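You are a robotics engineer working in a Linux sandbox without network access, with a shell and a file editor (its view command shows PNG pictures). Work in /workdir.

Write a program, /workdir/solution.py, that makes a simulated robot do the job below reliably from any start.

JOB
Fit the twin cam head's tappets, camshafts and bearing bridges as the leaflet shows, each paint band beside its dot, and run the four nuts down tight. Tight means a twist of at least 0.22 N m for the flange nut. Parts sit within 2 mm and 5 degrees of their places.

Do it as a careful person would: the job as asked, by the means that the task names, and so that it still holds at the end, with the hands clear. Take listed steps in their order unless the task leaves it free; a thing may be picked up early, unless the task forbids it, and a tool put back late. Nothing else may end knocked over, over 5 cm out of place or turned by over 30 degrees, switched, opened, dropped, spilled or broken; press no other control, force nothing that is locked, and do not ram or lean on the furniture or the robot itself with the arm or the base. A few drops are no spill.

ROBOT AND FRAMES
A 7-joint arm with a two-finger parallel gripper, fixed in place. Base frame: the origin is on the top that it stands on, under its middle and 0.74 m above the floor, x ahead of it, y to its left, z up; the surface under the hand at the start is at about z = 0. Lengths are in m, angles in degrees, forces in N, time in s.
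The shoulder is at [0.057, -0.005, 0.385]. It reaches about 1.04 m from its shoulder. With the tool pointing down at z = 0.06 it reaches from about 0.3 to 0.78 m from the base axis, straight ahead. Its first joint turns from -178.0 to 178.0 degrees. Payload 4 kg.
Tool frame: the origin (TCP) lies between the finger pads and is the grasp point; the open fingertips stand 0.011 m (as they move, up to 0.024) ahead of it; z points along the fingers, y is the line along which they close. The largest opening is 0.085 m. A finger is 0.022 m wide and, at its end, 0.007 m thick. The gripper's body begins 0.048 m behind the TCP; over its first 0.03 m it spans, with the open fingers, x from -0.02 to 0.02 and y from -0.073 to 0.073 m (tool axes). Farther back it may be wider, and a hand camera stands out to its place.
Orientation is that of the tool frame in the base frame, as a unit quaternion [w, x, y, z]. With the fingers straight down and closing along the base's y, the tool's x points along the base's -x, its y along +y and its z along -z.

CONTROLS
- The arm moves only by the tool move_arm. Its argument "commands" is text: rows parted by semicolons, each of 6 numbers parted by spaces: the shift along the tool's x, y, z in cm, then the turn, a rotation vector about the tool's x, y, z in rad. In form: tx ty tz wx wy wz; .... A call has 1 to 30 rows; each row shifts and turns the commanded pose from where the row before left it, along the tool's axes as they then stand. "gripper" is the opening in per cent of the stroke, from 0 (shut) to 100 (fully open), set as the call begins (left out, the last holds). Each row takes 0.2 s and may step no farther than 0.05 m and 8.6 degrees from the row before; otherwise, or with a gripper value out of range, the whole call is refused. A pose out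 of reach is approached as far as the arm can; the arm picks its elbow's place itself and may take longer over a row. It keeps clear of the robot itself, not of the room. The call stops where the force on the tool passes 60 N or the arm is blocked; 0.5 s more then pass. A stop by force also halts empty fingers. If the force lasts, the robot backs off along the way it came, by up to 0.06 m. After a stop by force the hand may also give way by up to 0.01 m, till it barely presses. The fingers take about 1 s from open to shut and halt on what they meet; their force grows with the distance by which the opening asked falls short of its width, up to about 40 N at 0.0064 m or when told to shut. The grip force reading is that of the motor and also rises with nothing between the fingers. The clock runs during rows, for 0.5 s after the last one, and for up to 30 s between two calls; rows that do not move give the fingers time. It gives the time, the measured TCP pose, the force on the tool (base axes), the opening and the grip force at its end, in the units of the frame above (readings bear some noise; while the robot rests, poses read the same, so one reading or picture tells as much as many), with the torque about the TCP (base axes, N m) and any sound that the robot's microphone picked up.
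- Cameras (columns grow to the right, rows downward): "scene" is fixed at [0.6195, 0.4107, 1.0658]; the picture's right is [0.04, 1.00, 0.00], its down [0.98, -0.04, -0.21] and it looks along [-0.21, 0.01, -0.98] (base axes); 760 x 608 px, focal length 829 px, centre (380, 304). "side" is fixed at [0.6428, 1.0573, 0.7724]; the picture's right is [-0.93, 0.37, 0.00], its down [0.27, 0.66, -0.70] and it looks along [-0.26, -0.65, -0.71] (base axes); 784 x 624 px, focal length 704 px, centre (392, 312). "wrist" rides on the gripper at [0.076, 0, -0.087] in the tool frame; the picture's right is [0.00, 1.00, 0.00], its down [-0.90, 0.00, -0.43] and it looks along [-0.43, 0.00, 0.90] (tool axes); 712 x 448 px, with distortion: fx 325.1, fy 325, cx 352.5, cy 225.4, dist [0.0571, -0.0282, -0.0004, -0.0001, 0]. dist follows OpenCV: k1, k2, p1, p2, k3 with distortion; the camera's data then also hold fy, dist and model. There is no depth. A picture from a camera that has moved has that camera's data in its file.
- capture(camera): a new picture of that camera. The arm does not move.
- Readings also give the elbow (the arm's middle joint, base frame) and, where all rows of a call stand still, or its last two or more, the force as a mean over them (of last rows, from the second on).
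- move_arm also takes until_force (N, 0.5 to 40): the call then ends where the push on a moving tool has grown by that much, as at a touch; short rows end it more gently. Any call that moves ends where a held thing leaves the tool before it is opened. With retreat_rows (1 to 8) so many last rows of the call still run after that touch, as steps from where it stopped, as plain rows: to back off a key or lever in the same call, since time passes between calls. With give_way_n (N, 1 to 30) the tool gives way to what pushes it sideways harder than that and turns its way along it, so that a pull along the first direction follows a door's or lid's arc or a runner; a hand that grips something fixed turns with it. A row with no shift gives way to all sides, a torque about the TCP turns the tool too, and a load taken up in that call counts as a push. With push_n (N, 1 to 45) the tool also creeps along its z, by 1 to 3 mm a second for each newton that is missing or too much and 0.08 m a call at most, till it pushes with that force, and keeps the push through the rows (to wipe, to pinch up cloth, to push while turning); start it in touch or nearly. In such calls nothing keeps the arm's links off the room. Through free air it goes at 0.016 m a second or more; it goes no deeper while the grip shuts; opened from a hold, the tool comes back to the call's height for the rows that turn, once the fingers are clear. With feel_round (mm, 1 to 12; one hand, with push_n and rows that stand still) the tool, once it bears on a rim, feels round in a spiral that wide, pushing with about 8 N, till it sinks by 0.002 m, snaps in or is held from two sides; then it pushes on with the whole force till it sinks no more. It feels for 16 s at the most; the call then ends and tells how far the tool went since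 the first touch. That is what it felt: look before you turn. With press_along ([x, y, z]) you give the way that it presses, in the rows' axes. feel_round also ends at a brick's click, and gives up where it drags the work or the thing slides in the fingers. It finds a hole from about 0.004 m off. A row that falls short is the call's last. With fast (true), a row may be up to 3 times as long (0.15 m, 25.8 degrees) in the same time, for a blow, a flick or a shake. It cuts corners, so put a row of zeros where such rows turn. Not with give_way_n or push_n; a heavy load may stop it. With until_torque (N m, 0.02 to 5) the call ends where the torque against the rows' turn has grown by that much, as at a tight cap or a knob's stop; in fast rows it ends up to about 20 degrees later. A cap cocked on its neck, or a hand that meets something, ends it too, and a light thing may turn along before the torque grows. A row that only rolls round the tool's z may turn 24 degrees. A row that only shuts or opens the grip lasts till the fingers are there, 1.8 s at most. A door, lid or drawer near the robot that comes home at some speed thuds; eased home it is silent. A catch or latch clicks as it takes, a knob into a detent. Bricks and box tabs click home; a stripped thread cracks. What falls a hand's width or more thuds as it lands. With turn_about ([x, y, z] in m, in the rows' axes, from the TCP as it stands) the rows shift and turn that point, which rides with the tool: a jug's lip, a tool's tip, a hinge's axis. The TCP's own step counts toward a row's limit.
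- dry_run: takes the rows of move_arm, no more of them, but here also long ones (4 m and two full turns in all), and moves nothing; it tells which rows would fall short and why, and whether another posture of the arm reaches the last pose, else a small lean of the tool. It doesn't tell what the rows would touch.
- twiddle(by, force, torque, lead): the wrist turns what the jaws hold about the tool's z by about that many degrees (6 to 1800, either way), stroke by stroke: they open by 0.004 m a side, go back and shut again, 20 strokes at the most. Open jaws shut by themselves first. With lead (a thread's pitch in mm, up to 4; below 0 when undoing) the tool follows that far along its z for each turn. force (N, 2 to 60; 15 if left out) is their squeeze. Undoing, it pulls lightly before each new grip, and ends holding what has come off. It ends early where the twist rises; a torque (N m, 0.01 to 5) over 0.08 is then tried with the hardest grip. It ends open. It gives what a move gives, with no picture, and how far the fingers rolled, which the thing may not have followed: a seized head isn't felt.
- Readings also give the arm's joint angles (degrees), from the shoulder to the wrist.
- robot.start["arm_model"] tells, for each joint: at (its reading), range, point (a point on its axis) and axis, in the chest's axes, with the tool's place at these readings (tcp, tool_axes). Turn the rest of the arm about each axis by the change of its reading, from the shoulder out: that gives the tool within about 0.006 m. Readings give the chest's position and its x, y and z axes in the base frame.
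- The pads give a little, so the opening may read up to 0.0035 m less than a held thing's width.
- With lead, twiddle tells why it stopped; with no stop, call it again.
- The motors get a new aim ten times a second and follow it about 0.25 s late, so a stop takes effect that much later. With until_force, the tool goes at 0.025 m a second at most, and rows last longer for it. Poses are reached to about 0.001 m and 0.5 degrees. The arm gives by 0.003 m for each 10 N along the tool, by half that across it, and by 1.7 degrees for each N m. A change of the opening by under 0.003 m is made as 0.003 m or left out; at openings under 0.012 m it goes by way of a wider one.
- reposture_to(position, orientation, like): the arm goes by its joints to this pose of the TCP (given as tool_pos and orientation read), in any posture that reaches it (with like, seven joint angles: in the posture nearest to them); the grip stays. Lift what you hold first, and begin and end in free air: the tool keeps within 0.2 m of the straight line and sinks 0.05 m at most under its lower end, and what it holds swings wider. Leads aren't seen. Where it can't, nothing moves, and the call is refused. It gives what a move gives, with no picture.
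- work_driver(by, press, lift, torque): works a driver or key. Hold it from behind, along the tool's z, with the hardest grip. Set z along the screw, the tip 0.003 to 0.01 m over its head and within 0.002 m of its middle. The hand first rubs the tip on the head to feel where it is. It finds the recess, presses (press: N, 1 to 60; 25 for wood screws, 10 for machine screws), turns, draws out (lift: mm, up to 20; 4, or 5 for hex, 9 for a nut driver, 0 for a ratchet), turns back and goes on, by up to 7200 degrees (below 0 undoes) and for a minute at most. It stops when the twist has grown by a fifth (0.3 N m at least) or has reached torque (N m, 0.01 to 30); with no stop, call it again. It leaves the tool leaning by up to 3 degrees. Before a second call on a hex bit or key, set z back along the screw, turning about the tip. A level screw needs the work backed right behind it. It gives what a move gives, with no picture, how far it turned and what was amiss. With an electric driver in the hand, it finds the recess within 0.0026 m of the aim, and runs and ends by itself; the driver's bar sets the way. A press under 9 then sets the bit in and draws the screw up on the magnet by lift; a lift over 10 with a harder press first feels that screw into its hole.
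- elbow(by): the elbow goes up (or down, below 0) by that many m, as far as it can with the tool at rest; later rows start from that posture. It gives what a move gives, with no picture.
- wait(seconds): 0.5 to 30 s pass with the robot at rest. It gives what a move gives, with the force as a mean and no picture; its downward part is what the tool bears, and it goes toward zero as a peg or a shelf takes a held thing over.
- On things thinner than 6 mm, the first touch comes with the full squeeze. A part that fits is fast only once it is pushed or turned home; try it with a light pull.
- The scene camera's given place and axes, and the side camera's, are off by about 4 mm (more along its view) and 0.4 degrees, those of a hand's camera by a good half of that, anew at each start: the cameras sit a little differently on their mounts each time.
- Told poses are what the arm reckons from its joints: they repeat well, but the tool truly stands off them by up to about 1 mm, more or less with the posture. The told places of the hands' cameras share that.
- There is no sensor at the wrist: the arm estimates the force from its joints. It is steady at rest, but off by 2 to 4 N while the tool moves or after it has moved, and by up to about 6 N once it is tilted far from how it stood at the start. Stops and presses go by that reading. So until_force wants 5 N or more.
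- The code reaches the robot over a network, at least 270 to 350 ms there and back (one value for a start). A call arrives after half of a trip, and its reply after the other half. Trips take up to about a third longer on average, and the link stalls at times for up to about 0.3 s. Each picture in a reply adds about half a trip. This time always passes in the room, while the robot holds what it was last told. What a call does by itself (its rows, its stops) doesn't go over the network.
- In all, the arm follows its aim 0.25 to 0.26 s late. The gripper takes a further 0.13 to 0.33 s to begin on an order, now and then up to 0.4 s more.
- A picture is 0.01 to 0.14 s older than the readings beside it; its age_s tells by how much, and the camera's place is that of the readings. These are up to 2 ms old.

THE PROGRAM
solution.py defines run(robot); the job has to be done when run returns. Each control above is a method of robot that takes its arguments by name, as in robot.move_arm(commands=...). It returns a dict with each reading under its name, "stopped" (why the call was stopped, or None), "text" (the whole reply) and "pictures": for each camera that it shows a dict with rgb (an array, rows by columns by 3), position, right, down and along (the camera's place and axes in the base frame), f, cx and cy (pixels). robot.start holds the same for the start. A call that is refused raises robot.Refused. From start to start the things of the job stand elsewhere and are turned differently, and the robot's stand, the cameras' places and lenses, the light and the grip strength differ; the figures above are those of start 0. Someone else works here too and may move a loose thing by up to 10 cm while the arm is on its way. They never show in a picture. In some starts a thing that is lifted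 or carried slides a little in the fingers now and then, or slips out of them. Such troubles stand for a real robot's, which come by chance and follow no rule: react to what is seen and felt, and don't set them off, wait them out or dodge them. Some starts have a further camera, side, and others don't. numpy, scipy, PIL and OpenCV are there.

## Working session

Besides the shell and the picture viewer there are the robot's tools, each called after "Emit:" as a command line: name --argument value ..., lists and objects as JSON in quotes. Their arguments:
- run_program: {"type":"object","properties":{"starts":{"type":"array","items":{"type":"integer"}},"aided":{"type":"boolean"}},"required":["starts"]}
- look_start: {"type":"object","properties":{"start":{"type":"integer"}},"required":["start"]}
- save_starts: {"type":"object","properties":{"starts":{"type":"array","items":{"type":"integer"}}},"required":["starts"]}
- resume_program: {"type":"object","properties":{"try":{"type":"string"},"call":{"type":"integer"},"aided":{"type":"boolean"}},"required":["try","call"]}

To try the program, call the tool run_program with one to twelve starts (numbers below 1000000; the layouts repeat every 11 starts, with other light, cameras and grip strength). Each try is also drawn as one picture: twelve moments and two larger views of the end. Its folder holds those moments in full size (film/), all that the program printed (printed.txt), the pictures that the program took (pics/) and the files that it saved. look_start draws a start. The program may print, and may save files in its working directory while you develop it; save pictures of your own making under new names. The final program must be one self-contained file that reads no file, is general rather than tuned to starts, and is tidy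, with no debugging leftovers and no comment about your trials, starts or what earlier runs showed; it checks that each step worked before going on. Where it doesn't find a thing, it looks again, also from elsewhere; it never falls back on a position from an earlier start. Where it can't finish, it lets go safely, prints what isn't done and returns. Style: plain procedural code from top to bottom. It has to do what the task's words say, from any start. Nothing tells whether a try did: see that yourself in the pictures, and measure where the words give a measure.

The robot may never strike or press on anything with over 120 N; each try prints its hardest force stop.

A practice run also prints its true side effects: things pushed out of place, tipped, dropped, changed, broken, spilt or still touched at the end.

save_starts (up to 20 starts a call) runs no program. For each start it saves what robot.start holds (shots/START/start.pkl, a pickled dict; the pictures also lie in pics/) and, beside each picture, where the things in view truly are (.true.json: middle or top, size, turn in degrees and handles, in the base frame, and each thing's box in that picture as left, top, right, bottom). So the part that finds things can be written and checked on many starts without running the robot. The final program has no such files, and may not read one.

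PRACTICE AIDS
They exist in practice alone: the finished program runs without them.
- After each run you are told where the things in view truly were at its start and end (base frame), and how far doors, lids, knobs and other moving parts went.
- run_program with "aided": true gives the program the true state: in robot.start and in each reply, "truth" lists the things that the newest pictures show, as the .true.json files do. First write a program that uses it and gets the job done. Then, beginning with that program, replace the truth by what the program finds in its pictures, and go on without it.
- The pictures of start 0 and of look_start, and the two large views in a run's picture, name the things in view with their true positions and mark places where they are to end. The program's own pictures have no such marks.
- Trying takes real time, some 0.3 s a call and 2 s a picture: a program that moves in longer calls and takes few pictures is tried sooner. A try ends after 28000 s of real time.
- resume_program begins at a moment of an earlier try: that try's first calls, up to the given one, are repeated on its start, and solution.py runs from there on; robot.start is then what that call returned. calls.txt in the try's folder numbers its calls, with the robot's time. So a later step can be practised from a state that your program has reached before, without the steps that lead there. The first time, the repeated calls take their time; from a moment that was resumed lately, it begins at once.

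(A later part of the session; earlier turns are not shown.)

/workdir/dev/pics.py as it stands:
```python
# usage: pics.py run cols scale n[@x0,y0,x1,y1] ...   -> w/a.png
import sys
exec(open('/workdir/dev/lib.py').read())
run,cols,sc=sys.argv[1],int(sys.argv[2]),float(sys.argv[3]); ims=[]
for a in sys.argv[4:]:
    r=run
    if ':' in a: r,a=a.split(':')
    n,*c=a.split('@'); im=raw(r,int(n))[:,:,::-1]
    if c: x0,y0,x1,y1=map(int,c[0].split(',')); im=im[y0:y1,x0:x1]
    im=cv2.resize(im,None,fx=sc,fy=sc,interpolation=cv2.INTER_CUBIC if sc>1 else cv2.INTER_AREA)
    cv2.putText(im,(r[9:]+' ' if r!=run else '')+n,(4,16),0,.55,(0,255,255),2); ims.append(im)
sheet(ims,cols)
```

Emit:
run_program --starts '[20,21,22,23,24,25,26,27,28,29,30,31]'

```text
start 20: the program ran to its end; ended at 969 s after 523 calls; force stops 0; side effects: none; picture: runs/017_start20/film.png
truly, at the start (base frame, m): twin cam head middle [0.476, 0.002, 0.058], turned 5.0 degrees; inlet tappet middle [0.707, -0.306, 0.017], turned 144.0 degrees; inlet tappet middle [0.666, -0.277, 0.017], turned 144.0 degrees; inlet tappet middle [0.626, -0.248, 0.017], turned 144.0 degrees; inlet tappet middle [0.585, -0.218, 0.017], turned 144.0 degrees; inlet camshaft middle [0.196, 0.183, 0.032], turned 139.0 degrees; exhaust tappet middle [0.739, -0.262, 0.017], turned 144.0 degrees; exhaust tappet middle [0.699, -0.233, 0.017], turned 144.0 degrees; exhaust tappet middle [0.658, -0.203, 0.017], turned 144.0 degrees; exhaust tappet middle [0.618, -0.174, 0.017], turned 144.0 degrees; exhaust camshaft middle [0.233, 0.225, 0.032], turned 139.0 degrees; bearing bridge middle [0.293, 0.225, 0.014], turned 49.0 degrees; bearing bridge middle [0.316, 0.25, 0.014], turned 49.0 degrees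; flange nut middle [0.771, -0.218, 0.015], turned 144.0 degrees; flange nut middle [0.731, -0.188, 0.015], turned 144.0 degrees; flange nut middle [0.69, -0.159, 0.015], turned 144.0 degrees
truly, at the end (base frame, m): twin cam head middle [0.475, -0.004, 0.058], turned 3.0 degrees; inlet tappet middle [0.549, 0.028, 0.058], turned -153.0 degrees; inlet tappet middle [0.508, 0.026, 0.058], turned 162.0 degrees; inlet tappet middle [0.439, 0.022, 0.058], turned 177.0 degrees; inlet tappet middle [0.398, 0.019, 0.058], turned 147.0 degrees; inlet camshaft middle [0.481, 0.024, 0.086], turned 3.0 degrees; exhaust tappet middle [0.552, -0.028, 0.058], turned 148.0 degrees; exhaust tappet middle [0.511, -0.03, 0.058], turned -168.0 degrees; exhaust tappet middle [0.442, -0.034, 0.058], turned 162.0 degrees; exhaust tappet middle [0.401, -0.036, 0.058], turned 162.0 degrees; exhaust camshaft middle [0.484, -0.032, 0.086], turned 3.0 degrees; bearing bridge middle [0.372, -0.01, 0.095], turned 3.0 degrees; bearing bridge middle [0.578, 0.001, 0.095], turned 3.0 degrees; flange nut middle [0.575, 0.049, 0.108], turned 106.0 degrees; flange nut middle [0.581, -0.046, 0.108], turned 168.0 degrees; flange nut middle [0.369, 0.037, 0.108], turned 136.0 degrees
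robot time 969, calls 523, pics 124, real 1740

start 21: the program ran to its end; ended at 923 s after 560 calls; force stops 0; side effects: none; picture: runs/017_start21/film.png
truly, at the start (base frame, m): twin cam head middle [0.321, 0.405, 0.058], turned 175.0 degrees; inlet tappet middle [0.719, 0.319, 0.017], turned -177.0 degrees; inlet tappet middle [0.669, 0.316, 0.017], turned -177.0 degrees; inlet tappet middle [0.619, 0.313, 0.017], turned -177.0 degrees; inlet tappet middle [0.57, 0.31, 0.017], turned -177.0 degrees; inlet camshaft middle [0.033, 0.323, 0.032], turned -169.0 degrees; exhaust tappet middle [0.716, 0.374, 0.017], turned -177.0 degrees; exhaust tappet middle [0.666, 0.371, 0.017], turned -177.0 degrees; exhaust tappet middle [0.616, 0.368, 0.017], turned -177.0 degrees; exhaust tappet middle [0.566, 0.365, 0.017], turned -177.0 degrees; exhaust camshaft middle [0.022, 0.378, 0.032], turned -169.0 degrees; bearing bridge middle [0.058, 0.427, 0.014], turned 101.0 degrees; bearing bridge middle [0.052, 0.46, 0.014], turned 101.0 degrees; flange nut middle [0.713, 0.429, 0.015], turned -177.0 degrees; flange nut middle [0.663, 0.426, 0.015], turned -177.0 degrees; flange nut middle [0.613, 0.423, 0.015], turned -177.0 degrees
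truly, at the end (base frame, m): twin cam head middle [0.327, 0.415, 0.058], turned 175.0 degrees; inlet tappet middle [0.249, 0.393, 0.058], turned 29.0 degrees; inlet tappet middle [0.29, 0.39, 0.058], turned -152.0 degrees; inlet tappet middle [0.359, 0.384, 0.058], turned -152.0 degrees; inlet tappet middle [0.4, 0.38, 0.058], turned -92.0 degrees; inlet camshaft middle [0.317, 0.387, 0.086], turned 175.0 degrees; exhaust tappet middle [0.254, 0.449, 0.058], turned 14.0 degrees; exhaust tappet middle [0.295, 0.446, 0.058], turned -122.0 degrees; exhaust tappet middle [0.364, 0.44, 0.058], turned -151.0 degrees; exhaust tappet middle [0.404, 0.436, 0.058], turned -2.0 degrees; exhaust camshaft middle [0.322, 0.443, 0.086], turned 175.0 degrees; bearing bridge middle [0.43, 0.406, 0.095], turned -5.0 degrees; bearing bridge middle [0.224, 0.424, 0.095], turned 175.0 degrees; flange nut middle [0.712, 0.428, 0.015], turned -177.0 degrees; flange nut middle [0.228, 0.471, 0.111], turned -5.0 degrees; flange nut middle [0.425, 0.358, 0.108], turned 163.0 degrees
Not done: the nut at x = 102 mm, y = -47 mm on the head.
Not done: the nut at x = 102 mm, y = 47 mm on the head.
robot time 922, calls 560, pics 113, real 1779

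start 22: the program ran to its end; ended at 953 s after 524 calls; force stops 0; side effects: none; picture: runs/017_start22/film.png
truly, at the start (base frame, m): twin cam head middle [0.41, 0.368, 0.058], turned 11.0 degrees; inlet tappet middle [0.333, 0.043, 0.017], turned 96.0 degrees; inlet tappet middle [0.327, 0.092, 0.017], turned 96.0 degrees; inlet tappet middle [0.322, 0.142, 0.017], turned 96.0 degrees; inlet tappet middle [0.316, 0.192, 0.017], turned 96.0 degrees; inlet camshaft middle [0.302, 0.682, 0.032], turned 89.0 degrees; exhaust tappet middle [0.387, 0.049, 0.017], turned 96.0 degrees; exhaust tappet middle [0.382, 0.098, 0.017], turned 96.0 degrees; exhaust tappet middle [0.376, 0.148, 0.017], turned 96.0 degrees; exhaust tappet middle [0.371, 0.198, 0.017], turned 96.0 degrees; exhaust camshaft middle [0.358, 0.681, 0.032], turned 89.0 degrees; bearing bridge middle [0.397, 0.635, 0.014], turned -1.0 degrees; bearing bridge middle [0.431, 0.634, 0.014], turned -1.0 degrees; flange nut middle [0.442, 0.055, 0.015], turned 96.0 degrees; flange nut middle [0.437, 0.104, 0.015], turned 96.0 degrees; flange nut middle [0.431, 0.154, 0.015], turned 96.0 degrees
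truly, at the end (base frame, m): twin cam head middle [0.41, 0.367, 0.058], turned 10.0 degrees; inlet tappet middle [0.48, 0.407, 0.058], turned -74.0 degrees; inlet tappet middle [0.439, 0.4, 0.058], turned 122.0 degrees; inlet tappet middle [0.371, 0.388, 0.058], turned 122.0 degrees; inlet tappet middle [0.331, 0.381, 0.058], turned 121.0 degrees; inlet camshaft middle [0.413, 0.396, 0.086], turned 10.0 degrees; exhaust tappet middle [0.49, 0.352, 0.058], turned -103.0 degrees; exhaust tappet middle [0.449, 0.345, 0.058], turned 151.0 degrees; exhaust tappet middle [0.381, 0.333, 0.058], turned 122.0 degrees; exhaust tappet middle [0.341, 0.326, 0.058], turned 107.0 degrees; exhaust camshaft middle [0.423, 0.341, 0.086], turned 10.0 degrees; bearing bridge middle [0.512, 0.385, 0.095], turned 10.0 degrees; bearing bridge middle [0.309, 0.348, 0.095], turned 10.0 degrees; flange nut middle [0.503, 0.432, 0.108], turned -153.0 degrees; flange nut middle [0.52, 0.338, 0.108], turned 118.0 degrees; flange nut middle [0.301, 0.395, 0.108], turned 88.0 degrees
robot time 953, calls 524, pics 129, real 1598

start 23: the program ran to its end; ended at 781 s after 440 calls; force stops 0; side effects: none; picture: runs/017_start23/film.png
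truly, at the start (base frame, m): twin cam head middle [0.387, 0.413, 0.058], turned 171.0 degrees; inlet tappet middle [0.328, 0.011, 0.017], turned 100.0 degrees; inlet tappet middle [0.319, 0.061, 0.017], turned 100.0 degrees; inlet tappet middle [0.311, 0.11, 0.017], turned 100.0 degrees; inlet tappet middle [0.302, 0.159, 0.017], turned 100.0 degrees; inlet camshaft middle [0.318, 0.678, 0.032], turned 85.0 degrees; exhaust tappet middle [0.382, 0.021, 0.017], turned 100.0 degrees; exhaust tappet middle [0.373, 0.07, 0.017], turned 100.0 degrees; exhaust tappet middle [0.365, 0.119, 0.017], turned 100.0 degrees; exhaust tappet middle [0.356, 0.169, 0.017], turned 100.0 degrees; exhaust camshaft middle [0.374, 0.673, 0.032], turned 85.0 degrees; bearing bridge middle [0.41, 0.625, 0.014], turned -5.0 degrees; bearing bridge middle [0.444, 0.622, 0.014], turned -5.0 degrees; flange nut middle [0.436, 0.03, 0.015], turned 100.0 degrees; flange nut middle [0.428, 0.08, 0.015], turned 100.0 degrees; flange nut middle [0.419, 0.129, 0.015], turned 100.0 degrees
truly, at the end (base frame, m): twin cam head middle [0.391, 0.42, 0.058], turned 170.0 degrees; inlet tappet middle [0.312, 0.406, 0.058], turned 91.0 degrees; inlet tappet middle [0.353, 0.398, 0.058], turned 135.0 degrees; inlet tappet middle [0.421, 0.386, 0.058], turned 120.0 degrees; inlet tappet middle [0.461, 0.379, 0.058], turned -106.0 degrees; inlet camshaft middle [0.38, 0.393, 0.086], turned 170.0 degrees; exhaust tappet middle [0.322, 0.461, 0.058], turned 90.0 degrees; exhaust tappet middle [0.363, 0.453, 0.058], turned 164.0 degrees; exhaust tappet middle [0.43, 0.441, 0.058], turned 134.0 degrees; exhaust tappet middle [0.471, 0.433, 0.058], turned -91.0 degrees; exhaust camshaft middle [0.389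, 0.449, 0.086], turned 170.0 degrees; bearing bridge middle [0.493, 0.401, 0.095], turned -10.0 degrees; bearing bridge middle [0.29, 0.438, 0.095], turned -10.0 degrees; flange nut middle [0.436, 0.03, 0.015], turned 100.0 degrees; flange nut middle [0.299, 0.485, 0.116], turned 22.0 degrees; flange nut middle [0.484, 0.354, 0.108], turned 96.0 degrees
Not done: the nut at x = 102 mm, y = -47 mm on the head.
Not done: the nut at x = 102 mm, y = 47 mm on the head.
robot time 781, calls 440, pics 104, real 1400

start 24: the program ran to its end; ended at 961 s after 564 calls; force stops 0; side effects: none; picture: runs/017_start24/film.png
truly, at the start (base frame, m): twin cam head middle [0.343, 0.312, 0.058], turned 169.0 degrees; inlet tappet middle [0.736, 0.28, 0.017], turned -167.0 degrees; inlet tappet middle [0.688, 0.269, 0.017], turned -167.0 degrees; inlet tappet middle [0.639, 0.258, 0.017], turned -167.0 degrees; inlet tappet middle [0.59, 0.246, 0.017], turned -167.0 degrees; inlet camshaft middle [0.036, 0.265, 0.032], turned 172.0 degrees; exhaust tappet middle [0.724, 0.334, 0.017], turned -167.0 degrees; exhaust tappet middle [0.675, 0.323, 0.017], turned -167.0 degrees; exhaust tappet middle [0.627, 0.311, 0.017], turned -167.0 degrees; exhaust tappet middle [0.578, 0.3, 0.017], turned -167.0 degrees; exhaust camshaft middle [0.043, 0.32, 0.032], turned 172.0 degrees; bearing bridge middle [0.094, 0.353, 0.014], turned 82.0 degrees; bearing bridge middle [0.099, 0.387, 0.014], turned 82.0 degrees; flange nut middle [0.711, 0.388, 0.015], turned -167.0 degrees; flange nut middle [0.663, 0.376, 0.015], turned -167.0 degrees; flange nut middle [0.614, 0.365, 0.015], turned -167.0 degrees
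truly, at the end (base frame, m): twin cam head middle [0.346, 0.317, 0.058], turned 167.0 degrees; inlet tappet middle [0.267, 0.307, 0.058], turned 0.0 degrees; inlet tappet middle [0.307, 0.298, 0.058], turned -150.0 degrees; inlet tappet middle [0.374, 0.283, 0.058], turned -150.0 degrees; inlet tappet middle [0.414, 0.274, 0.058], turned -90.0 degrees; inlet camshaft middle [0.333, 0.292, 0.086], turned 167.0 degrees; exhaust tappet middle [0.279, 0.361, 0.058], turned 0.0 degrees; exhaust tappet middle [0.319, 0.352, 0.058], turned -119.0 degrees; exhaust tappet middle [0.386, 0.337, 0.058], turned -150.0 degrees; exhaust tappet middle [0.426, 0.328, 0.058], turned 1.0 degrees; exhaust camshaft middle [0.346, 0.346, 0.086], turned 167.0 degrees; bearing bridge middle [0.447, 0.295, 0.095], turned -13.0 degrees; bearing bridge middle [0.246, 0.34, 0.095], turned 167.0 degrees; flange nut middle [0.235, 0.293, 0.108], turned -152.0 degrees; flange nut middle [0.256, 0.386, 0.108], turned 119.0 degrees; flange nut middle [0.436, 0.248, 0.108], turned -152.0 degrees
robot time 961, calls 564, pics 124, real 1729

start 25: the program ran to its end; ended at 848 s after 485 calls; force stops 0; side effects: none; picture: runs/017_start25/film.png
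truly, at the start (base frame, m): twin cam head middle [0.36, 0.333, 0.058], turned 91.0 degrees; inlet tappet middle [0.298, -0.052, 0.017], turned 86.0 degrees; inlet tappet middle [0.302, -0.002, 0.017], turned 86.0 degrees; inlet tappet middle [0.305, 0.048, 0.017], turned 86.0 degrees; inlet tappet middle [0.309, 0.098, 0.017], turned 86.0 degrees; inlet camshaft middle [0.314, 0.629, 0.032], turned 92.0 degrees; exhaust tappet middle [0.353, -0.056, 0.017], turned 86.0 degrees; exhaust tappet middle [0.357, -0.006, 0.017], turned 86.0 degrees; exhaust tappet middle [0.36, 0.044, 0.017], turned 86.0 degrees; exhaust tappet middle [0.364, 0.094, 0.017], turned 86.0 degrees; exhaust camshaft middle [0.37, 0.631, 0.032], turned 92.0 degrees; bearing bridge middle [0.411, 0.587, 0.014], turned 2.0 degrees; bearing bridge middle [0.445, 0.588, 0.014], turned 2.0 degrees; flange nut middle [0.408, -0.06, 0.015], turned 86.0 degrees; flange nut middle [0.412, -0.01, 0.015], turned 86.0 degrees; flange nut middle [0.415, 0.04, 0.015], turned 86.0 degrees
truly, at the end (base frame, m): twin cam head middle [0.366, 0.33, 0.058], turned 91.0 degrees; inlet tappet middle [0.337, 0.405, 0.058], turned 57.0 degrees; inlet tappet middle [0.337, 0.364, 0.058], turned 117.0 degrees; inlet tappet middle [0.339, 0.295, 0.058], turned 117.0 degrees; inlet tappet middle [0.339, 0.254, 0.058], turned 117.0 degrees; inlet camshaft middle [0.338, 0.338, 0.086], turned 91.0 degrees; exhaust tappet middle [0.393, 0.406, 0.058], turned -3.0 degrees; exhaust tappet middle [0.393, 0.365, 0.058], turned 162.0 degrees; exhaust tappet middle [0.394, 0.296, 0.058], turned 117.0 degrees; exhaust tappet middle [0.395, 0.255, 0.058], turned 177.0 degrees; exhaust camshaft middle [0.394, 0.339,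 0.086], turned 91.0 degrees; bearing bridge middle [0.368, 0.227, 0.095], turned -89.0 degrees; bearing bridge middle [0.364, 0.433, 0.095], turned -89.0 degrees; flange nut middle [0.317, 0.433, 0.116], turned 151.0 degrees; flange nut middle [0.412, 0.434, 0.108], turned 103.0 degrees; flange nut middle [0.32, 0.227, 0.108], turned 103.0 degrees
Not done: the nut at x = 102 mm, y = 47 mm on the head.
robot time 848, calls 485, pics 116, real 1476

start 26: the program ran to its end; ended at 948 s after 521 calls; force stops 0; side effects: none; picture: runs/017_start26/film.png
truly, at the start (base frame, m): twin cam head middle [0.338, 0.327, 0.058], turned -102.0 degrees; inlet tappet middle [0.708, 0.281, 0.017], turned -179.0 degrees; inlet tappet middle [0.658, 0.28, 0.017], turned -179.0 degrees; inlet tappet middle [0.608, 0.278, 0.017], turned -179.0 degrees; inlet tappet middle [0.558, 0.277, 0.017], turned -179.0 degrees; inlet camshaft middle [0.014, 0.28, 0.032], turned -172.0 degrees; exhaust tappet middle [0.706, 0.336, 0.017], turned -179.0 degrees; exhaust tappet middle [0.656, 0.335, 0.017], turned -179.0 degrees; exhaust tappet middle [0.606, 0.333, 0.017], turned -179.0 degrees; exhaust tappet middle [0.556, 0.332, 0.017], turned -179.0 degrees; exhaust camshaft middle [0.006, 0.335, 0.032], turned -172.0 degrees; bearing bridge middle [0.045, 0.381, 0.014], turned 98.0 degrees; bearing bridge middle [0.04, 0.415, 0.014], turned 98.0 degrees; flange nut middle [0.705, 0.391, 0.015], turned -179.0 degrees; flange nut middle [0.655, 0.39, 0.015], turned -179.0 degrees; flange nut middle [0.605, 0.388, 0.015], turned -179.0 degrees
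truly, at the end (base frame, m): twin cam head middle [0.337, 0.328, 0.058], turned -102.0 degrees; inlet tappet middle [0.348, 0.248, 0.058], turned -101.0 degrees; inlet tappet middle [0.357, 0.288, 0.058], turned -161.0 degrees; inlet tappet middle [0.372, 0.355, 0.058], turned -161.0 degrees; inlet tappet middle [0.38, 0.396, 0.058], turned 79.0 degrees; inlet camshaft middle [0.363, 0.315, 0.086], turned -102.0 degrees; exhaust tappet middle [0.293, 0.26, 0.058], turned 4.0 degrees; exhaust tappet middle [0.302, 0.3, 0.058], turned -116.0 degrees; exhaust tappet middle [0.317, 0.368, 0.058], turned -161.0 degrees; exhaust tappet middle [0.326, 0.408, 0.058], turned 79.0 degrees; exhaust camshaft middle [0.308, 0.327, 0.086], turned -102.0 degrees; bearing bridge middle [0.359, 0.429, 0.095], turned 78.0 degrees; bearing bridge middle [0.314, 0.227, 0.095], turned 78.0 degrees; flange nut middle [0.361, 0.217, 0.108], turned -148.0 degrees; flange nut middle [0.268, 0.237, 0.108], turned -147.0 degrees; flange nut middle [0.405, 0.418, 0.108], turned -178.0 degrees
robot time 948, calls 521, pics 124, real 1622

start 27: the program ran to its end; ended at 286 s after 143 calls; force stops 0; side effects: none; picture: runs/017_start27/film.png
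truly, at the start (base frame, m): twin cam head middle [0.363, 0.289, 0.058], turned 156.0 degrees; inlet tappet middle [0.333, -0.07, 0.017], turned 101.0 degrees; inlet tappet middle [0.324, -0.021, 0.017], turned 101.0 degrees; inlet tappet middle [0.314, 0.028, 0.017], turned 101.0 degrees; inlet tappet middle [0.304, 0.077, 0.017], turned 101.0 degrees; inlet camshaft middle [0.317, 0.645, 0.032], turned 97.0 degrees; exhaust tappet middle [0.387, -0.059, 0.017], turned 101.0 degrees; exhaust tappet middle [0.378, -0.01, 0.017], turned 101.0 degrees; exhaust tappet middle [0.368, 0.039, 0.017], turned 101.0 degrees; exhaust tappet middle [0.358, 0.088, 0.017], turned 101.0 degrees; exhaust camshaft middle [0.373, 0.652, 0.032], turned 97.0 degrees; bearing bridge middle [0.418, 0.612, 0.014], turned 7.0 degrees; bearing bridge middle [0.452, 0.616, 0.014], turned 7.0 degrees; flange nut middle [0.441, -0.049, 0.015], turned 101.0 degrees; flange nut middle [0.432, 0.0, 0.015], turned 101.0 degrees; flange nut middle [0.422, 0.049, 0.015], turned 101.0 degrees
truly, at the end (base frame, m): twin cam head middle [0.364, 0.289, 0.058], turned 156.0 degrees; inlet tappet middle [0.333, -0.07, 0.017], turned 101.0 degrees; inlet tappet middle [0.305, -0.029, 0.021], turned 104.0 degrees; inlet tappet middle [0.384, 0.25, 0.058], turned 137.0 degrees; inlet tappet middle [0.422, 0.233, 0.058], turned -148.0 degrees; inlet camshaft middle [0.317, 0.645, 0.032], turned 97.0 degrees; exhaust tappet middle [0.387, -0.059, 0.017], turned 101.0 degrees; exhaust tappet middle [0.377, -0.01, 0.017], turned 101.0 degrees; exhaust tappet middle [0.368, 0.039, 0.017], turned 101.0 degrees; exhaust tappet middle [0.358, 0.088, 0.017], turned 101.0 degrees; exhaust camshaft middle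 [0.373, 0.652, 0.032], turned 97.0 degrees; bearing bridge middle [0.418, 0.612, 0.014], turned 7.0 degrees; bearing bridge middle [0.452, 0.616, 0.014], turned 7.0 degrees; flange nut middle [0.441, -0.049, 0.015], turned 101.0 degrees; flange nut middle [0.431, 0.0, 0.015], turned 101.0 degrees; flange nut middle [0.422, 0.049, 0.015], turned 101.0 degrees
Not done: the inlet tappet at x = 34 mm, y = 28 mm on the head.
Not done: the inlet tappet at x = 75 mm, y = 28 mm on the head.
Not done: the exhaust tappet at x = -75 mm, y = -28 mm on the head.
Not done: the exhaust tappet at x = -34 mm, y = -28 mm on the head.
Not done: the exhaust tappet at x = 34 mm, y = -28 mm on the head.
Not done: the exhaust tappet at x = 75 mm, y = -28 mm on the head.
Not done: the inlet camshaft at x = 0 mm, y = 28 mm on the head.
Not done: the exhaust camshaft at x = 0 mm, y = -28 mm on the head.
Not done: the bridge at x = -102 mm, y = 0 mm on the head.
Not done: the bridge at x = 102 mm, y = 0 mm on the head.
Not done: the nut at x = -102 mm, y = -47 mm on the head.
Not done: the nut at x = -102 mm, y = 47 mm on the head.
Not done: the nut at x = 102 mm, y = -47 mm on the head.
Not done: the nut at x = 102 mm, y = 47 mm on the head.
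robot time 286, calls 143, pics 39, real 469

start 28: the program ran to its end; ended at 381 s after 256 calls; force stops 0; side effects: none; picture: runs/017_start28/film.png
truly, at the start (base frame, m): twin cam head middle [0.353, 0.415, 0.058], turned 159.0 degrees; inlet tappet middle [0.747, 0.35, 0.017], turned -161.0 degrees; inlet tappet middle [0.7, 0.333, 0.017], turned -161.0 degrees; inlet tappet middle [0.653, 0.317, 0.017], turned -161.0 degrees; inlet tappet middle [0.606, 0.301, 0.017], turned -161.0 degrees; inlet camshaft middle [0.028, 0.326, 0.032], turned 165.0 degrees; exhaust tappet middle [0.729, 0.402, 0.017], turned -161.0 degrees; exhaust tappet middle [0.682, 0.385, 0.017], turned -161.0 degrees; exhaust tappet middle [0.635, 0.369, 0.017], turned -161.0 degrees; exhaust tappet middle [0.588, 0.352, 0.017], turned -161.0 degrees; exhaust camshaft middle [0.042, 0.38, 0.032], turned 165.0 degrees; bearing bridge middle [0.096, 0.407, 0.014], turned 75.0 degrees; bearing bridge middle [0.105, 0.44, 0.014], turned 75.0 degrees; flange nut middle [0.711, 0.454, 0.015], turned -161.0 degrees; flange nut middle [0.664, 0.437, 0.015], turned -161.0 degrees; flange nut middle [0.617, 0.421, 0.015], turned -161.0 degrees
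truly, at the end (base frame, m): twin cam head middle [0.353, 0.415, 0.058], turned 159.0 degrees; inlet tappet middle [0.273, 0.416, 0.058], turned -77.0 degrees; inlet tappet middle [0.311, 0.401, 0.058], turned -137.0 degrees; inlet tappet middle [0.375, 0.376, 0.058], turned -137.0 degrees; inlet tappet middle [0.413, 0.361, 0.058], turned -7.0 degrees; inlet camshaft middle [0.337, 0.391, 0.086], turned 159.0 degrees; exhaust tappet middle [0.293, 0.469, 0.058], turned 13.0 degrees; exhaust tappet middle [0.331, 0.453, 0.058], turned -123.0 degrees; exhaust tappet middle [0.395, 0.428, 0.058], turned -137.0 degrees; exhaust tappet middle [0.433, 0.413, 0.058], turned -2.0 degrees; exhaust camshaft middle [0.357, 0.443, 0.086], turned 159.0 degrees; bearing bridge middle [0.258, 0.453, 0.095], turned 158.0 degrees; bearing bridge middle [0.449, 0.377, 0.095], turned -21.0 degrees; flange nut middle [0.711, 0.453, 0.015], turned -161.0 degrees; flange nut middle [0.664, 0.437, 0.015], turned -161.0 degrees; flange nut middle [0.617, 0.42, 0.015], turned -161.0 degrees
Not done: the nut at x = -102 mm, y = -47 mm on the head.
Not done: the nut at x = -102 mm, y = 47 mm on the head.
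Not done: the nut at x = 102 mm, y = -47 mm on the head.
Not done: the nut at x = 102 mm, y = 47 mm on the head.
robot time 381, calls 256, pics 77, real 572

start 29: the program ran to its end; ended at 996 s after 565 calls; force stops 0; side effects: none; picture: runs/017_start29/film.png
truly, at the start (base frame, m): twin cam head middle [0.259, 0.321, 0.058], turned -107.0 degrees; inlet tappet middle [0.674, 0.251, 0.017], turned 170.0 degrees; inlet tappet middle [0.625, 0.259, 0.017], turned 170.0 degrees; inlet tappet middle [0.575, 0.268, 0.017], turned 170.0 degrees; inlet tappet middle [0.526, 0.277, 0.017], turned 170.0 degrees; inlet camshaft middle [-0.023, 0.271, 0.032], turned -177.0 degrees; exhaust tappet middle [0.683, 0.305, 0.017], turned 170.0 degrees; exhaust tappet middle [0.634, 0.314, 0.017], turned 170.0 degrees; exhaust tappet middle [0.585, 0.322, 0.017], turned 170.0 degrees; exhaust tappet middle [0.536, 0.331, 0.017], turned 170.0 degrees; exhaust camshaft middle [-0.026, 0.327, 0.032], turned -177.0 degrees; bearing bridge middle [0.017, 0.37, 0.014], turned 93.0 degrees; bearing bridge middle [0.016, 0.404, 0.014], turned 93.0 degrees; flange nut middle [0.693, 0.359, 0.015], turned 170.0 degrees; flange nut middle [0.644, 0.368, 0.015], turned 170.0 degrees; flange nut middle [0.594, 0.376, 0.015], turned 170.0 degrees
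truly, at the end (base frame, m): twin cam head middle [0.258, 0.322, 0.058], turned -107.0 degrees; inlet tappet middle [0.262, 0.242, 0.058], turned -178.0 degrees; inlet tappet middle [0.274, 0.281, 0.058], turned -163.0 degrees; inlet tappet middle [0.295, 0.347, 0.058], turned -117.0 degrees; inlet tappet middle [0.307, 0.386, 0.058], turned -178.0 degrees; inlet camshaft middle [0.283, 0.307, 0.086], turned -107.0 degrees; exhaust tappet middle [0.209, 0.259, 0.058], turned -118.0 degrees; exhaust tappet middle [0.221, 0.298, 0.058], turned -163.0 degrees; exhaust tappet middle [0.241, 0.364, 0.058], turned -163.0 degrees; exhaust tappet middle [0.254, 0.403, 0.058], turned -163.0 degrees; exhaust camshaft middle [0.229, 0.324, 0.086], turned -107.0 degrees; bearing bridge middle [0.288, 0.421, 0.095], turned 73.0 degrees; bearing bridge middle [0.227, 0.224, 0.095], turned 73.0 degrees; flange nut middle [0.272, 0.21, 0.108], turned -151.0 degrees; flange nut middle [0.182, 0.238, 0.108], turned 136.0 degrees; flange nut middle [0.334, 0.406, 0.108], turned -179.0 degrees
robot time 995, calls 565, pics 127, real 1759

start 30: the program ran to its end; ended at 192 s after 112 calls; force stops 0; side effects: none; picture: runs/017_start30/film.png
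truly, at the start (base frame, m): twin cam head middle [0.244, 0.327, 0.058], turned 78.0 degrees; inlet tappet middle [0.698, 0.304, 0.017], turned -160.0 degrees; inlet tappet middle [0.651, 0.287, 0.017], turned -160.0 degrees; inlet tappet middle [0.604, 0.27, 0.017], turned -160.0 degrees; inlet tappet middle [0.556, 0.253, 0.017], turned -160.0 degrees; inlet camshaft middle [-0.013, 0.25, 0.032], turned 174.0 degrees; exhaust tappet middle [0.679, 0.356, 0.017], turned -160.0 degrees; exhaust tappet middle [0.632, 0.339, 0.017], turned -160.0 degrees; exhaust tappet middle [0.585, 0.322, 0.017], turned -160.0 degrees; exhaust tappet middle [0.538, 0.305, 0.017], turned -160.0 degrees; exhaust camshaft middle [-0.008, 0.305, 0.032], turned 174.0 degrees; bearing bridge middle [0.042, 0.34, 0.014], turned 84.0 degrees; bearing bridge middle [0.045, 0.374, 0.014], turned 84.0 degrees; flange nut middle [0.661, 0.407, 0.015], turned -160.0 degrees; flange nut middle [0.614, 0.391, 0.015], turned -160.0 degrees; flange nut middle [0.567, 0.374, 0.015], turned -160.0 degrees
truly, at the end (base frame, m): twin cam head middle [0.244, 0.327, 0.058], turned 78.0 degrees; inlet tappet middle [0.224, 0.367, 0.058], turned -134.0 degrees; inlet tappet middle [0.21, 0.299, 0.058], turned -128.0 degrees; inlet tappet middle [0.61, 0.305, 0.019], turned 112.0 degrees; inlet tappet middle [0.202, 0.259, 0.058], turned -127.0 degrees; inlet camshaft middle [-0.013, 0.25, 0.032], turned 174.0 degrees; exhaust tappet middle [0.679, 0.355, 0.017], turned -160.0 degrees; exhaust tappet middle [0.632, 0.339, 0.017], turned -160.0 degrees; exhaust tappet middle [0.585, 0.322, 0.017], turned -160.0 degrees; exhaust tappet middle [0.538, 0.305, 0.017], turned -160.0 degrees; exhaust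 camshaft middle [-0.008, 0.305, 0.032], turned 174.0 degrees; bearing bridge middle [0.042, 0.34, 0.014], turned 84.0 degrees; bearing bridge middle [0.045, 0.374, 0.014], turned 84.0 degrees; flange nut middle [0.661, 0.407, 0.015], turned -160.0 degrees; flange nut middle [0.614, 0.39, 0.015], turned -160.0 degrees; flange nut middle [0.567, 0.374, 0.015], turned -160.0 degrees
Not done: the inlet tappet at x = 75 mm, y = 28 mm on the head.
Not done: the exhaust tappet at x = -75 mm, y = -28 mm on the head.
Not done: the exhaust tappet at x = -34 mm, y = -28 mm on the head.
Not done: the exhaust tappet at x = 34 mm, y = -28 mm on the head.
Not done: the exhaust tappet at x = 75 mm, y = -28 mm on the head.
Not done: the inlet camshaft at x = 0 mm, y = 28 mm on the head.
Not done: the exhaust camshaft at x = 0 mm, y = -28 mm on the head.
Not done: the bridge at x = -102 mm, y = 0 mm on the head.
Not done: the bridge at x = 102 mm, y = 0 mm on the head.
Not done: the nut at x = -102 mm, y = -47 mm on the head.
Not done: the nut at x = -102 mm, y = 47 mm on the head.
Not done: the nut at x = 102 mm, y = -47 mm on the head.
Not done: the nut at x = 102 mm, y = 47 mm on the head.
robot time 191, calls 112, pics 39, real 284

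start 31: the program ran to its end; ended at 177 s after 102 calls; force stops 0; side effects: none; picture: runs/017_start31/film.png
truly, at the start (base frame, m): twin cam head middle [0.476, 0.002, 0.058], turned 5.0 degrees; inlet tappet middle [0.707, -0.306, 0.017], turned 144.0 degrees; inlet tappet middle [0.666, -0.277, 0.017], turned 144.0 degrees; inlet tappet middle [0.626, -0.248, 0.017], turned 144.0 degrees; inlet tappet middle [0.585, -0.218, 0.017], turned 144.0 degrees; inlet camshaft middle [0.196, 0.183, 0.032], turned 139.0 degrees; exhaust tappet middle [0.739, -0.262, 0.017], turned 144.0 degrees; exhaust tappet middle [0.699, -0.233, 0.017], turned 144.0 degrees; exhaust tappet middle [0.658, -0.203, 0.017], turned 144.0 degrees; exhaust tappet middle [0.618, -0.174, 0.017], turned 144.0 degrees; exhaust camshaft middle [0.233, 0.225, 0.032], turned 139.0 degrees; bearing bridge middle [0.293, 0.225, 0.014], turned 49.0 degrees; bearing bridge middle [0.316, 0.25, 0.014], turned 49.0 degrees; flange nut middle [0.771, -0.218, 0.015], turned 144.0 degrees; flange nut middle [0.731, -0.188, 0.015], turned 144.0 degrees; flange nut middle [0.69, -0.159, 0.015], turned 144.0 degrees
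truly, at the end (base frame, m): twin cam head middle [0.476, 0.002, 0.058], turned 5.0 degrees; inlet tappet middle [0.669, -0.357, 0.014], turned 144.0 degrees; inlet tappet middle [0.508, 0.033, 0.058], turned 164.0 degrees; inlet tappet middle [0.44, 0.027, 0.058], turned 179.0 degrees; inlet tappet middle [0.399, 0.023, 0.058], turned 149.0 degrees; inlet camshaft middle [0.196, 0.183, 0.032], turned 139.0 degrees; exhaust tappet middle [0.739, -0.262, 0.017], turned 144.0 degrees; exhaust tappet middle [0.699, -0.233, 0.017], turned 144.0 degrees; exhaust tappet middle [0.658, -0.203, 0.017], turned 144.0 degrees; exhaust tappet middle [0.618, -0.174, 0.017], turned 144.0 degrees; exhaust camshaft middle [0.233, 0.225, 0.032], turned 139.0 degrees; bearing bridge middle [0.293, 0.225, 0.014], turned 49.0 degrees; bearing bridge middle [0.316, 0.25, 0.014], turned 49.0 degrees; flange nut middle [0.771, -0.218, 0.015], turned 144.0 degrees; flange nut middle [0.731, -0.188, 0.015], turned 144.0 degrees; flange nut middle [0.69, -0.159, 0.015], turned 144.0 degrees
Not done: the inlet tappet at x = 75 mm, y = 28 mm on the head.
Not done: the exhaust tappet at x = -75 mm, y = -28 mm on the head.
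Not done: the exhaust tappet at x = -34 mm, y = -28 mm on the head.
Not done: the exhaust tappet at x = 34 mm, y = -28 mm on the head.
Not done: the exhaust tappet at x = 75 mm, y = -28 mm on the head.
Not done: the inlet camshaft at x = 0 mm, y = 28 mm on the head.
Not done: the exhaust camshaft at x = 0 mm, y = -28 mm on the head.
Not done: the bridge at x = -102 mm, y = 0 mm on the head.
Not done: the bridge at x = 102 mm, y = 0 mm on the head.
Not done: the nut at x = -102 mm, y = -47 mm on the head.
Not done: the nut at x = -102 mm, y = 47 mm on the head.
Not done: the nut at x = 102 mm, y = -47 mm on the head.
Not done: the nut at x = 102 mm, y = 47 mm on the head.
robot time 176, calls 102, pics 37, real 267
```

```bash
cd /workdir && grep "left the tool\|heard" runs/017*/log.txt | sed 's/runs.017_//' | cut -c1-250; for s in 21 23 25; do echo == $s; grep -v "pic wrist\|dry " runs/017_start$s/log.txt | tail -n 19 | cut -c1-210; done
```

```text
start27/log.txt:    #60 t90.3 14r <[323.1  12.2 169.8] y78.7 l[-0.3 -0.2]> e[   2.5 -265.4   -0.2] F[-0.2 -1.2 -0.1] T-0.20 g0.0/24 j7 100  heard: thud ; stopped in row 6: the held thing left the tool; the commanded pose is now the measured one
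start28/log.txt:    #236 t356.4 19r <[533.5 409.  171.2] y87.9 l[-0.2 -0.4]> e[ 65.8 -12.5   1.2] F[0.5 0.3 0.4] T0.02 g0.0/21 j7 26  heard: thud ; stopped in row 11: the held thing left the tool; the commanded pose is now the measured one
start30/log.txt:    #42 t69.0 16r <[529.5 277.8 169.8] y51.4 l[-0.  -0.4]> e[319.3 -22.8  -0.2] F[0.8 0.1 0.8] T0.00 g0.0/18 j7 16  stopped in row 7: the held thing left the tool; the commanded pose is now the measured one
start31/log.txt:    #78 t118.1 16r <[ 708.4 -306.1  162.9] y-59.7 l[-0.1  0.2]> e[ 159.  -344.3   -7.1] F[ 0.8 -1.6  0.1] T0.08 g0.0/23 j7 -34  stopped in row 4: the held thing left the tool; the commanded pose is now the measured one
== 21
  #545 t893.8 1r <[228.7 470.6 135.9] y-128.6 l[-0.  -0.1]> e[0.4 0.2 0.7] F[ 1.9  0.1 -3.1] T0.01 g12.9/35 j7 120 gap=0 
  #546 t901.0 24r <[228.1 472.2 134.5] y-55.0 l[-0.3  0.1]> e[-0.2  1.8  0.3] F[-0.6  1.6 -1.8] T0.17 g12.9/35 j7 -98 until_torque=0.2200 stopped in row 22: the torque grew by the amount asked; the commanded po
  #547 t902.3 2r <[228.  472.1 134.4] y-58.7 l[-0.4  0.5]> e[-0.1 -0.1 -0.1] F[-0.9  0.9 -1.2] T0.14 g12.9/34 j7 -101  
  #548 t903.6 2r <[228.1 472.2 134.4] y-62.7 l[-0.5  0.5]> e[ 0.   0.  -0.1] F[ 1.8  0.8 -2.1] T0.14 g12.9/35 j7 -105  
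  #549 t904.8 2r <[228.1 472.2 134.4] y-66.6 l[-0.4  0.4]> e[ 0.   0.  -0.1] F[ 0.2  0.6 -3.8] T0.22 g12.9/34 j7 -108  
  #550 t906.0 2r <[228.2 472.2 134.4] y-70.6 l[-0.4  0.6]> e[ 0.1  0.  -0.1] F[ 1.3 -0.7 -3. ] T0.18 g12.9/35 j7 -111  
  #551 t907.2 2r <[228.2 472.3 134.4] y-74.7 l[-0.4  0.5]> e[ 0.1  0.1 -0.1] F[-0.8 -0.4 -3.3] T0.10 g12.9/35 j7 -115  
  #552 t908.5 2r <[228.3 472.3 134.4] y-78.6 l[-0.4  0.5]> e[ 0.2  0.1 -0.1] F[ 0.6 -0.2 -2.7] T-0.06 g12.9/35 j7 -118  
  #553 t909.7 2r <[228.4 472.3 134.3] y-82.7 l[-0.5  0.5]> e[ 0.3  0.1 -0.2] F[ 2.   1.3 -3.6] T0.00 g12.9/35 j7 -121  
  #554 t910.9 2r <[228.4 472.3 134.3] y-86.9 l[-0.5  0.5]> e[ 0.3  0.1 -0.2] F[ 0.3  1.7 -2.1] T-0.04 g12.9/35 j7 -125  
  #555 t912.1 2r <[228.5 472.4 134.3] y-90.6 l[-0.4  0.6]> e[ 0.4  0.2 -0.2] F[-1.3  1.6 -1.8] T-0.03 g12.9/34 j7 -128  
  #556 t913.4 2r <[228.9 472.3 134.4] y-94.8 l[-0.5  0.1]> e[ 0.8  0.1 -0.1] F[ 1.8  3.1 -2.4] T0.11 g12.9/35 j7 -131  
  #557 t914.8 1r <[227.7 471.5 134.4] y-94.8 l[-0.5  0.1]> e[-0.4 -0.7 -0.1] F[-0.2  0.9 -1.4] T-0.06 g21.3/0 j7 -131 gap=0.0210 
  #558 t920.1 22r <[228.1 472.  139.5] y-154.5 l[-0.2 -0.5]> e[ 0.  -0.2  0. ] F[-0.6  1.8 -1.3] T0.04 g21.3/0 j7 102  
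  < fit find_nut {nut <[228.5 469.7 115.3] y-7.8> n21 s0.39 m0.31 d[ 0.4 -0.6  0. ] [ 0.  -0.   9.2]}
  < find_nut  None
< run_down  False
#560 t922.4 4r <[228.  471.9 250.4] y-154.7 l[-0.3 -0.6]> e[-0.3 -0.1  0.4] F[ 0.5  1.1 -3.5] T0.01 g21.3/0 j7 108  
END mount [-0.8  1.7 -0.6] [2.  2.4 1.8] balance [ 97.8 101.  101.2]
== 23
    #433 t756.0 1r <[294.5 478.2 140.2] y-9.1 l[-0.1 -0.2]> e[-0.9  1.1  1.8] F[-3.4  0.3  3.8] T-0.08 g12.8/32 j7 -60 until_force=18 
    < lower_to  0.0018
    #434 t770.2 2r <[298.8 484.8 137.2] y-8.1 l[-0.3  0.4]> e[ 3.4  7.7 -1.2] F[-2.8 -0.8  5.7] T-0.03 g12.8/33 j7 -60 push_n=10 feel_round=3 press_along=[0.0001 -0.0017 1.0000] the tool went since the first to
    < feel_in  -0.0012
  < insert  True
  #435 t772.2 1r <[298.7 484.8 137.1] y-8.1 l[-0.3  0.4]> e[-0.1  0.  -0.1] F[-2.2 -0.2  0. ] T-0.03 g17.2/0 j7 -60 gap=0.0175 
  #436 t773.5 2r <[298.4 483.9 169.8] y-8.1 l[-0.3  0.4]> e[-0.4 -0.9 -2.4] F[-1.3 -0.3  0. ] T-0.25 g17.2/0 j7 -60  
  < fit track_head {head <[389.1 414.7   0. ] y171.1> n19 s0.25 m0.12 d[-0.2 -0.1 -0. ] [ 0.  0. -0.]}
  < fit track_head {head <[390.3 414.1   0. ] y171.5> n24 s0.32 m0.12 d[-1.4  0.4  0. ] [ 0.  -0.   0.4]}
  < fit height_over {nut <[294.8 477.  126.4] y-57.0> n16 s0.50 m0.28 d[-0.  -0.2  6.4] [  0.    0.  -48.2]}
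  < height_over  None
< fit_part  True
> run_down <[102.5 -47.3 120. ] y0.0>
  #438 t778.8 17r <[299.1 483.  174.5] y-129.1 l[-0.4 -0.3]> e[ 0.3 -0.7 -0.1] F[-1.6  1.5  0.9] T0.01 g17.2/0 j7 130  
  < fit find_nut {nut <[295.4 478.2 120. ] y-143.4> n17 s0.28 m0.22 d[-0.9 -0.6  0. ] [ 0.  -0.   3.5]}
  < find_nut  None
< run_down  False
#440 t780.9 3r <[299.2 483.8 250. ] y-129.2 l[-0.4 -0.2]> e[ 0.6  0.3 -0. ] F[-1.3  0.3 -1.6] T0.06 g17.2/0 j7 134  
END mount [-1.2  1.1  1. ] [0.7 1.2 0.5] balance [ 99.5 102.   98.6]
== 25
    < fit measure_held {nut <[314.5 431.4 134.3] y1.6> n26 s1.00 m0.81 d[ 0.1 -0.   0.1] [ 0.   0.1 -0. ]}
    < fit track_head {head <[364.6 329.9   0. ] y91.2> n107 s0.82 m0.67 d[ 0.  -0.1  0. ] [-0.   0.  -0.2]}
    #478 t836.5 1r <[316.1 431.3 147.5] y1.4 l[-0.  -0.2]> e[ 0.1 -0.2  0.7] F[-1.9  1.   1.3] T-0.04 g12.9/40 j7 -52  
    #479 t838.4 3r <[315.7 432.3 138.3] y1.4 l[-0.1 -0.2]> e[-0.3  0.8 -0.5] F[0.3 2.  0.1] T-0.05 g12.9/40 j7 -52 until_force=8 stopped in row 3: the force on the tool changed by as much as was asked; the comm
    < lower_to  -0.0005
  < insert  True
  #480 t840.1 1r <[316.1 431.5 138.3] y1.4 l[-0.1 -0.2]> e[ 0.1 -0.   0. ] F[0.5 0.3 1.2] T-0.05 g17.1/0 j7 -52 gap=0.0175 
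  #481 t841.3 2r <[315.7 431.6 173.3] y1.4 l[-0.  -0.2]> e[-0.3  0.1  0. ] F[-3.1 -0.1  0.2] T-0.10 g17.1/0 j7 -52  
  < fit track_head {head <[364.6 329.7   0. ] y91.1> n127 s0.81 m0.72 d[-0.2 -0.   0. ] [-0.  -0.  -0.1]}
  < fit height_over {nut <[315.4 432.  120.4] y2.0> n57 s0.95 m0.83 d[0.1 0.7 0.4] [0.  0.  0.9]}
  < height_over  0.0004
< fit_part  True
> run_down <[102.5  47.3 120. ] y0.0>
  #483 t846.0 16r <[316.6 430.8 177.7] y-148.5 l[-0.  -0.1]> e[ 0.6 -0.8 -0.9] F[-3.   1.   0.7] T-0.03 g17.1/0 j7 117  
  < fit find_nut {nut <[313.9 431.  120. ] y122.8> n26 s0.43 m0.46 d[ 0.5  1.3 -0. ] [-0.  -0.   1.7]}
  < find_nut  None
< run_down  False
#485 t847.9 3r <[315.7 431.1 250.4] y-148.8 l[-0.1 -0.1]> e[-0.6 -0.2  0.4] F[-0.9 -0.3 -1.4] T0.10 g17.1/0 j7 121  
END mount [2.  0.4 1.8] [1.8 0.9 0.7] balance [102.8  99.7  97.6]
```

```bash
cd /workdir && python3 dev/pics.py 017_start21 3 1.6 559@200,100,520,330 017_start23:439@200,100,520,330 017_start25:484@200,100,520,330 017_start21:543@200,100,520,330 017_start23:437@200,100,520,330 017_start25:482@200,100,520,330; grep -v "pic wrist\|dry " runs/017_start21/log.txt | awk '/run_down/{c++} c>=5' | grep -v " 2r " | cut -c1-170 | head -60
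```

```text
> run_down <[102.5 -47.3 120. ] y0.0>
  #508 t819.5 13r <[230.7 467.1 177.5] y170.9 l[8.2 1.3]> e[ 0.5 -0.4  0.1] F[ 1.5  2.2 -2.5] T0.02 g17.1/0 j7 87  
  < fit find_nut {nut <[228.2 468.  120. ] y-124.8> n56 s1.00 m0.73 d[-1.7  0.   0. ] [0.  0.  5.2]}
  < find_nut  <[228.2 468.  120. ] y-124.8>
  #510 t822.7 9r <[227.5 468.1 138.3] y-124.8 l[ 0.5 -0. ]> e[-0.7  0.1 -0.5] F[-0.5  0.9 -0.8] T0.11 g17.1/0 j7 130  
  #511 t824.3 1r <[227.1 467.7 138.6] y-124.9 l[-0.1 -0.1]> e[-1.1 -0.3 -0.2] F[-1.1  3.6 -2.5] T0.07 g12.9/35 j7 129 gap=0 
  #512 t830.5 24r <[227.2 467.9 137.5] y-100.1 l[ 0.  -0.2]> e[-1.  -0.1 -0.3] F[-3.   2.7 -2.1] T-0.03 g12.9/35 j7 -134 until_torque=0.2200 
  #513 t831.9 1r <[228.  468.  137.9] y-99.7 l[-0.1 -0.1]> e[-0.2 -0.   0.1] F[-1.1  1.4 -2.4] T-0.07 g21.3/0 j7 -134 gap=0.0210 
  #514 t837.2 22r <[228.1 468.2 143.5] y-159.4 l[0.2 0.1]> e[-0.1  0.2  0.7] F[ 1.5  0.8 -1.3] T0.23 g21.3/0 j7 99  
  < fit find_nut {nut <[227.9 468.3 118.8] y-99.9> n57 s0.95 m0.71 d[-0.2 -0.3  0. ] [ 0.   0.  -0.1]}
  < find_nut  <[227.9 468.3 118.8] y-99.9>
  #516 t838.8 1r <[228.1 467.8 137.8] y-159.7 l[0.4 0.2]> e[ 0.2 -0.5  0.2] F[ 0.5  1.3 -0.6] T0.17 g21.3/0 j7 98  
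  #517 t840.4 1r <[227.6 467.9 137.9] y-159.7 l[ 0.1 -0. ]> e[-0.3 -0.4  0.3] F[-0.2  2.2 -1.8] T0.15 g12.9/35 j7 98 gap=0 
  #518 t846.1 21r <[227.7 468.6 136.8] y-99.7 l[-0.1 -0.2]> e[-0.2  0.3  0.2] F[-3.   3.4 -0.9] T0.31 g12.9/34 j7 -132 until_torque=0.2200 
  #519 t847.5 1r <[228.2 468.1 136.5] y-99.8 l[-0.1 -0.2]> e[ 0.3 -0.2 -0.1] F[-0.5  0.2 -1. ] T0.35 g21.3/0 j7 -132 gap=0.0210 
  #520 t852.8 22r <[227.5 468.  141.8] y-159.3 l[-0.1  0. ]> e[-0.4 -0.3  0.2] F[ 0.2  0.6 -1.3] T0.12 g21.3/0 j7 100  
  < fit find_nut {nut <[228.3 468.8 117.8] y-40.0> n58 s0.97 m0.74 d[-0.   0.6  0. ] [ 0.  -0.  -0.2]}
  < find_nut  <[228.3 468.8 117.8] y-40.0>
  #522 t854.4 1r <[227.9 467.6 136.1] y-159.5 l[0.  0.1]> e[-0.4 -1.1 -0.5] F[ 0.2  1.  -1.9] T0.18 g21.3/0 j7 99  
  #523 t855.8 1r <[228.6 468.7 136.4] y-159.6 l[-0.1  0. ]> e[ 0.3 -0.  -0.2] F[ 1.1  2.4 -3.4] T0.14 g12.9/34 j7 99 gap=0 
  #524 t861.9 21r <[228.1 470.7 135.2] y-99.7 l[-0.4 -0.1]> e[-0.2  2.  -0.4] F[-2.1  2.7 -2.8] T0.07 g12.9/35 j7 -130 until_torque=0.2200 
  #525 t863.4 1r <[228.7 468.4 135.4] y-99.7 l[-0.2 -0. ]> e[ 0.4 -0.3 -0.2] F[-0.4  1.8 -2.2] T0.10 g21.3/0 j7 -130 gap=0.0210 
  #526 t868.6 22r <[229.1 468.5 140.7] y-159.4 l[ 0.1 -0.1]> e[ 0.8 -0.2  0.1] F[ 3.3  2.5 -1.4] T0.14 g21.3/0 j7 99  
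  < fit find_nut {nut <[229.  469.9 116.8] y20.1> n52 s0.96 m0.72 d[1.2 0.7 0. ] [-0.  -0.  -6.1]}
  < find_nut  <[229.  469.9 116.8] y20.1>
  #528 t870.2 1r <[228.4 469.7 135.4] y-159.5 l[ 0.1 -0.1]> e[-0.6 -0.2 -0.2] F[-0.1  1.  -1.1] T0.01 g21.3/0 j7 99  
  #529 t871.8 1r <[228.5 469.6 135.3] y-159.5 l[ 0.1 -0. ]> e[-0.5 -0.3 -0.3] F[ 0.2  0.5 -1. ] T0.02 g12.9/34 j7 99 gap=0 
  #530 t873.8 21r <[228.6 469.2 135.1] y151.5 l[0.3 0.3]> e[-0.4 -0.7  0.5] F[-0.7  0.6 -2.9] T0.11 g12.9/35 j7 61 until_torque=0.2200 stopped in row 6: the torque grew b
  #541 t887.9 1r <[228.8 469.5 135.1] y111.6 l[0.3 0.6]> e[0.2 0.3 0. ] F[ 0.1  1.  -1.8] T-0.01 g21.3/0 j7 30 gap=0.0210 
  #542 t890.6 9r <[229.5 469.  140.1] y-128.3 l[ 0.4 -0.3]> e[ 0.9 -0.2  0. ] F[-1.5  0.5 -0.5] T-0.01 g21.3/0 j7 121  
  < fit find_nut {nut <[228.3 470.4 116.4] y-68.4> n54 s1.00 m0.85 d[-0.7 -0.4  0. ] [ 0.   0.  -0.1]}
  < find_nut  <[228.3 470.4 116.4] y-68.4>
  #544 t892.1 1r <[227.9 471.1 135.3] y-128.6 l[-0.1 -0.2]> e[-0.4  0.7  0.1] F[-0.5  1.1 -2.6] T0.06 g21.3/0 j7 120  
  #545 t893.8 1r <[228.7 470.6 135.9] y-128.6 l[-0.  -0.1]> e[0.4 0.2 0.7] F[ 1.9  0.1 -3.1] T0.01 g12.9/35 j7 120 gap=0 
  #546 t901.0 24r <[228.1 472.2 134.5] y-55.0 l[-0.3  0.1]> e[-0.2  1.8  0.3] F[-0.6  1.6 -1.8] T0.17 g12.9/35 j7 -98 until_torque=0.2200 stopped in row 22: the torque gr
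  #557 t914.8 1r <[227.7 471.5 134.4] y-94.8 l[-0.5  0.1]> e[-0.4 -0.7 -0.1] F[-0.2  0.9 -1.4] T-0.06 g21.3/0 j7 -131 gap=0.0210 
  #558 t920.1 22r <[228.1 472.  139.5] y-154.5 l[-0.2 -0.5]> e[ 0.  -0.2  0. ] F[-0.6  1.8 -1.3] T0.04 g21.3/0 j7 102  
  < fit find_nut {nut <[228.5 469.7 115.3] y-7.8> n21 s0.39 m0.31 d[ 0.4 -0.6  0. ] [ 0.  -0.   9.2]}
  < find_nut  None
< run_down  False
#560 t922.4 4r <[228.  471.9 250.4] y-154.7 l[-0.3 -0.6]> e[-0.3 -0.1  0.4] F[ 0.5  1.1 -3.5] T0.01 g21.3/0 j7 108  
END mount [-0.8  1.7 -0.6] [2.  2.4 1.8] balance [ 97.8 101.  101.2]
```

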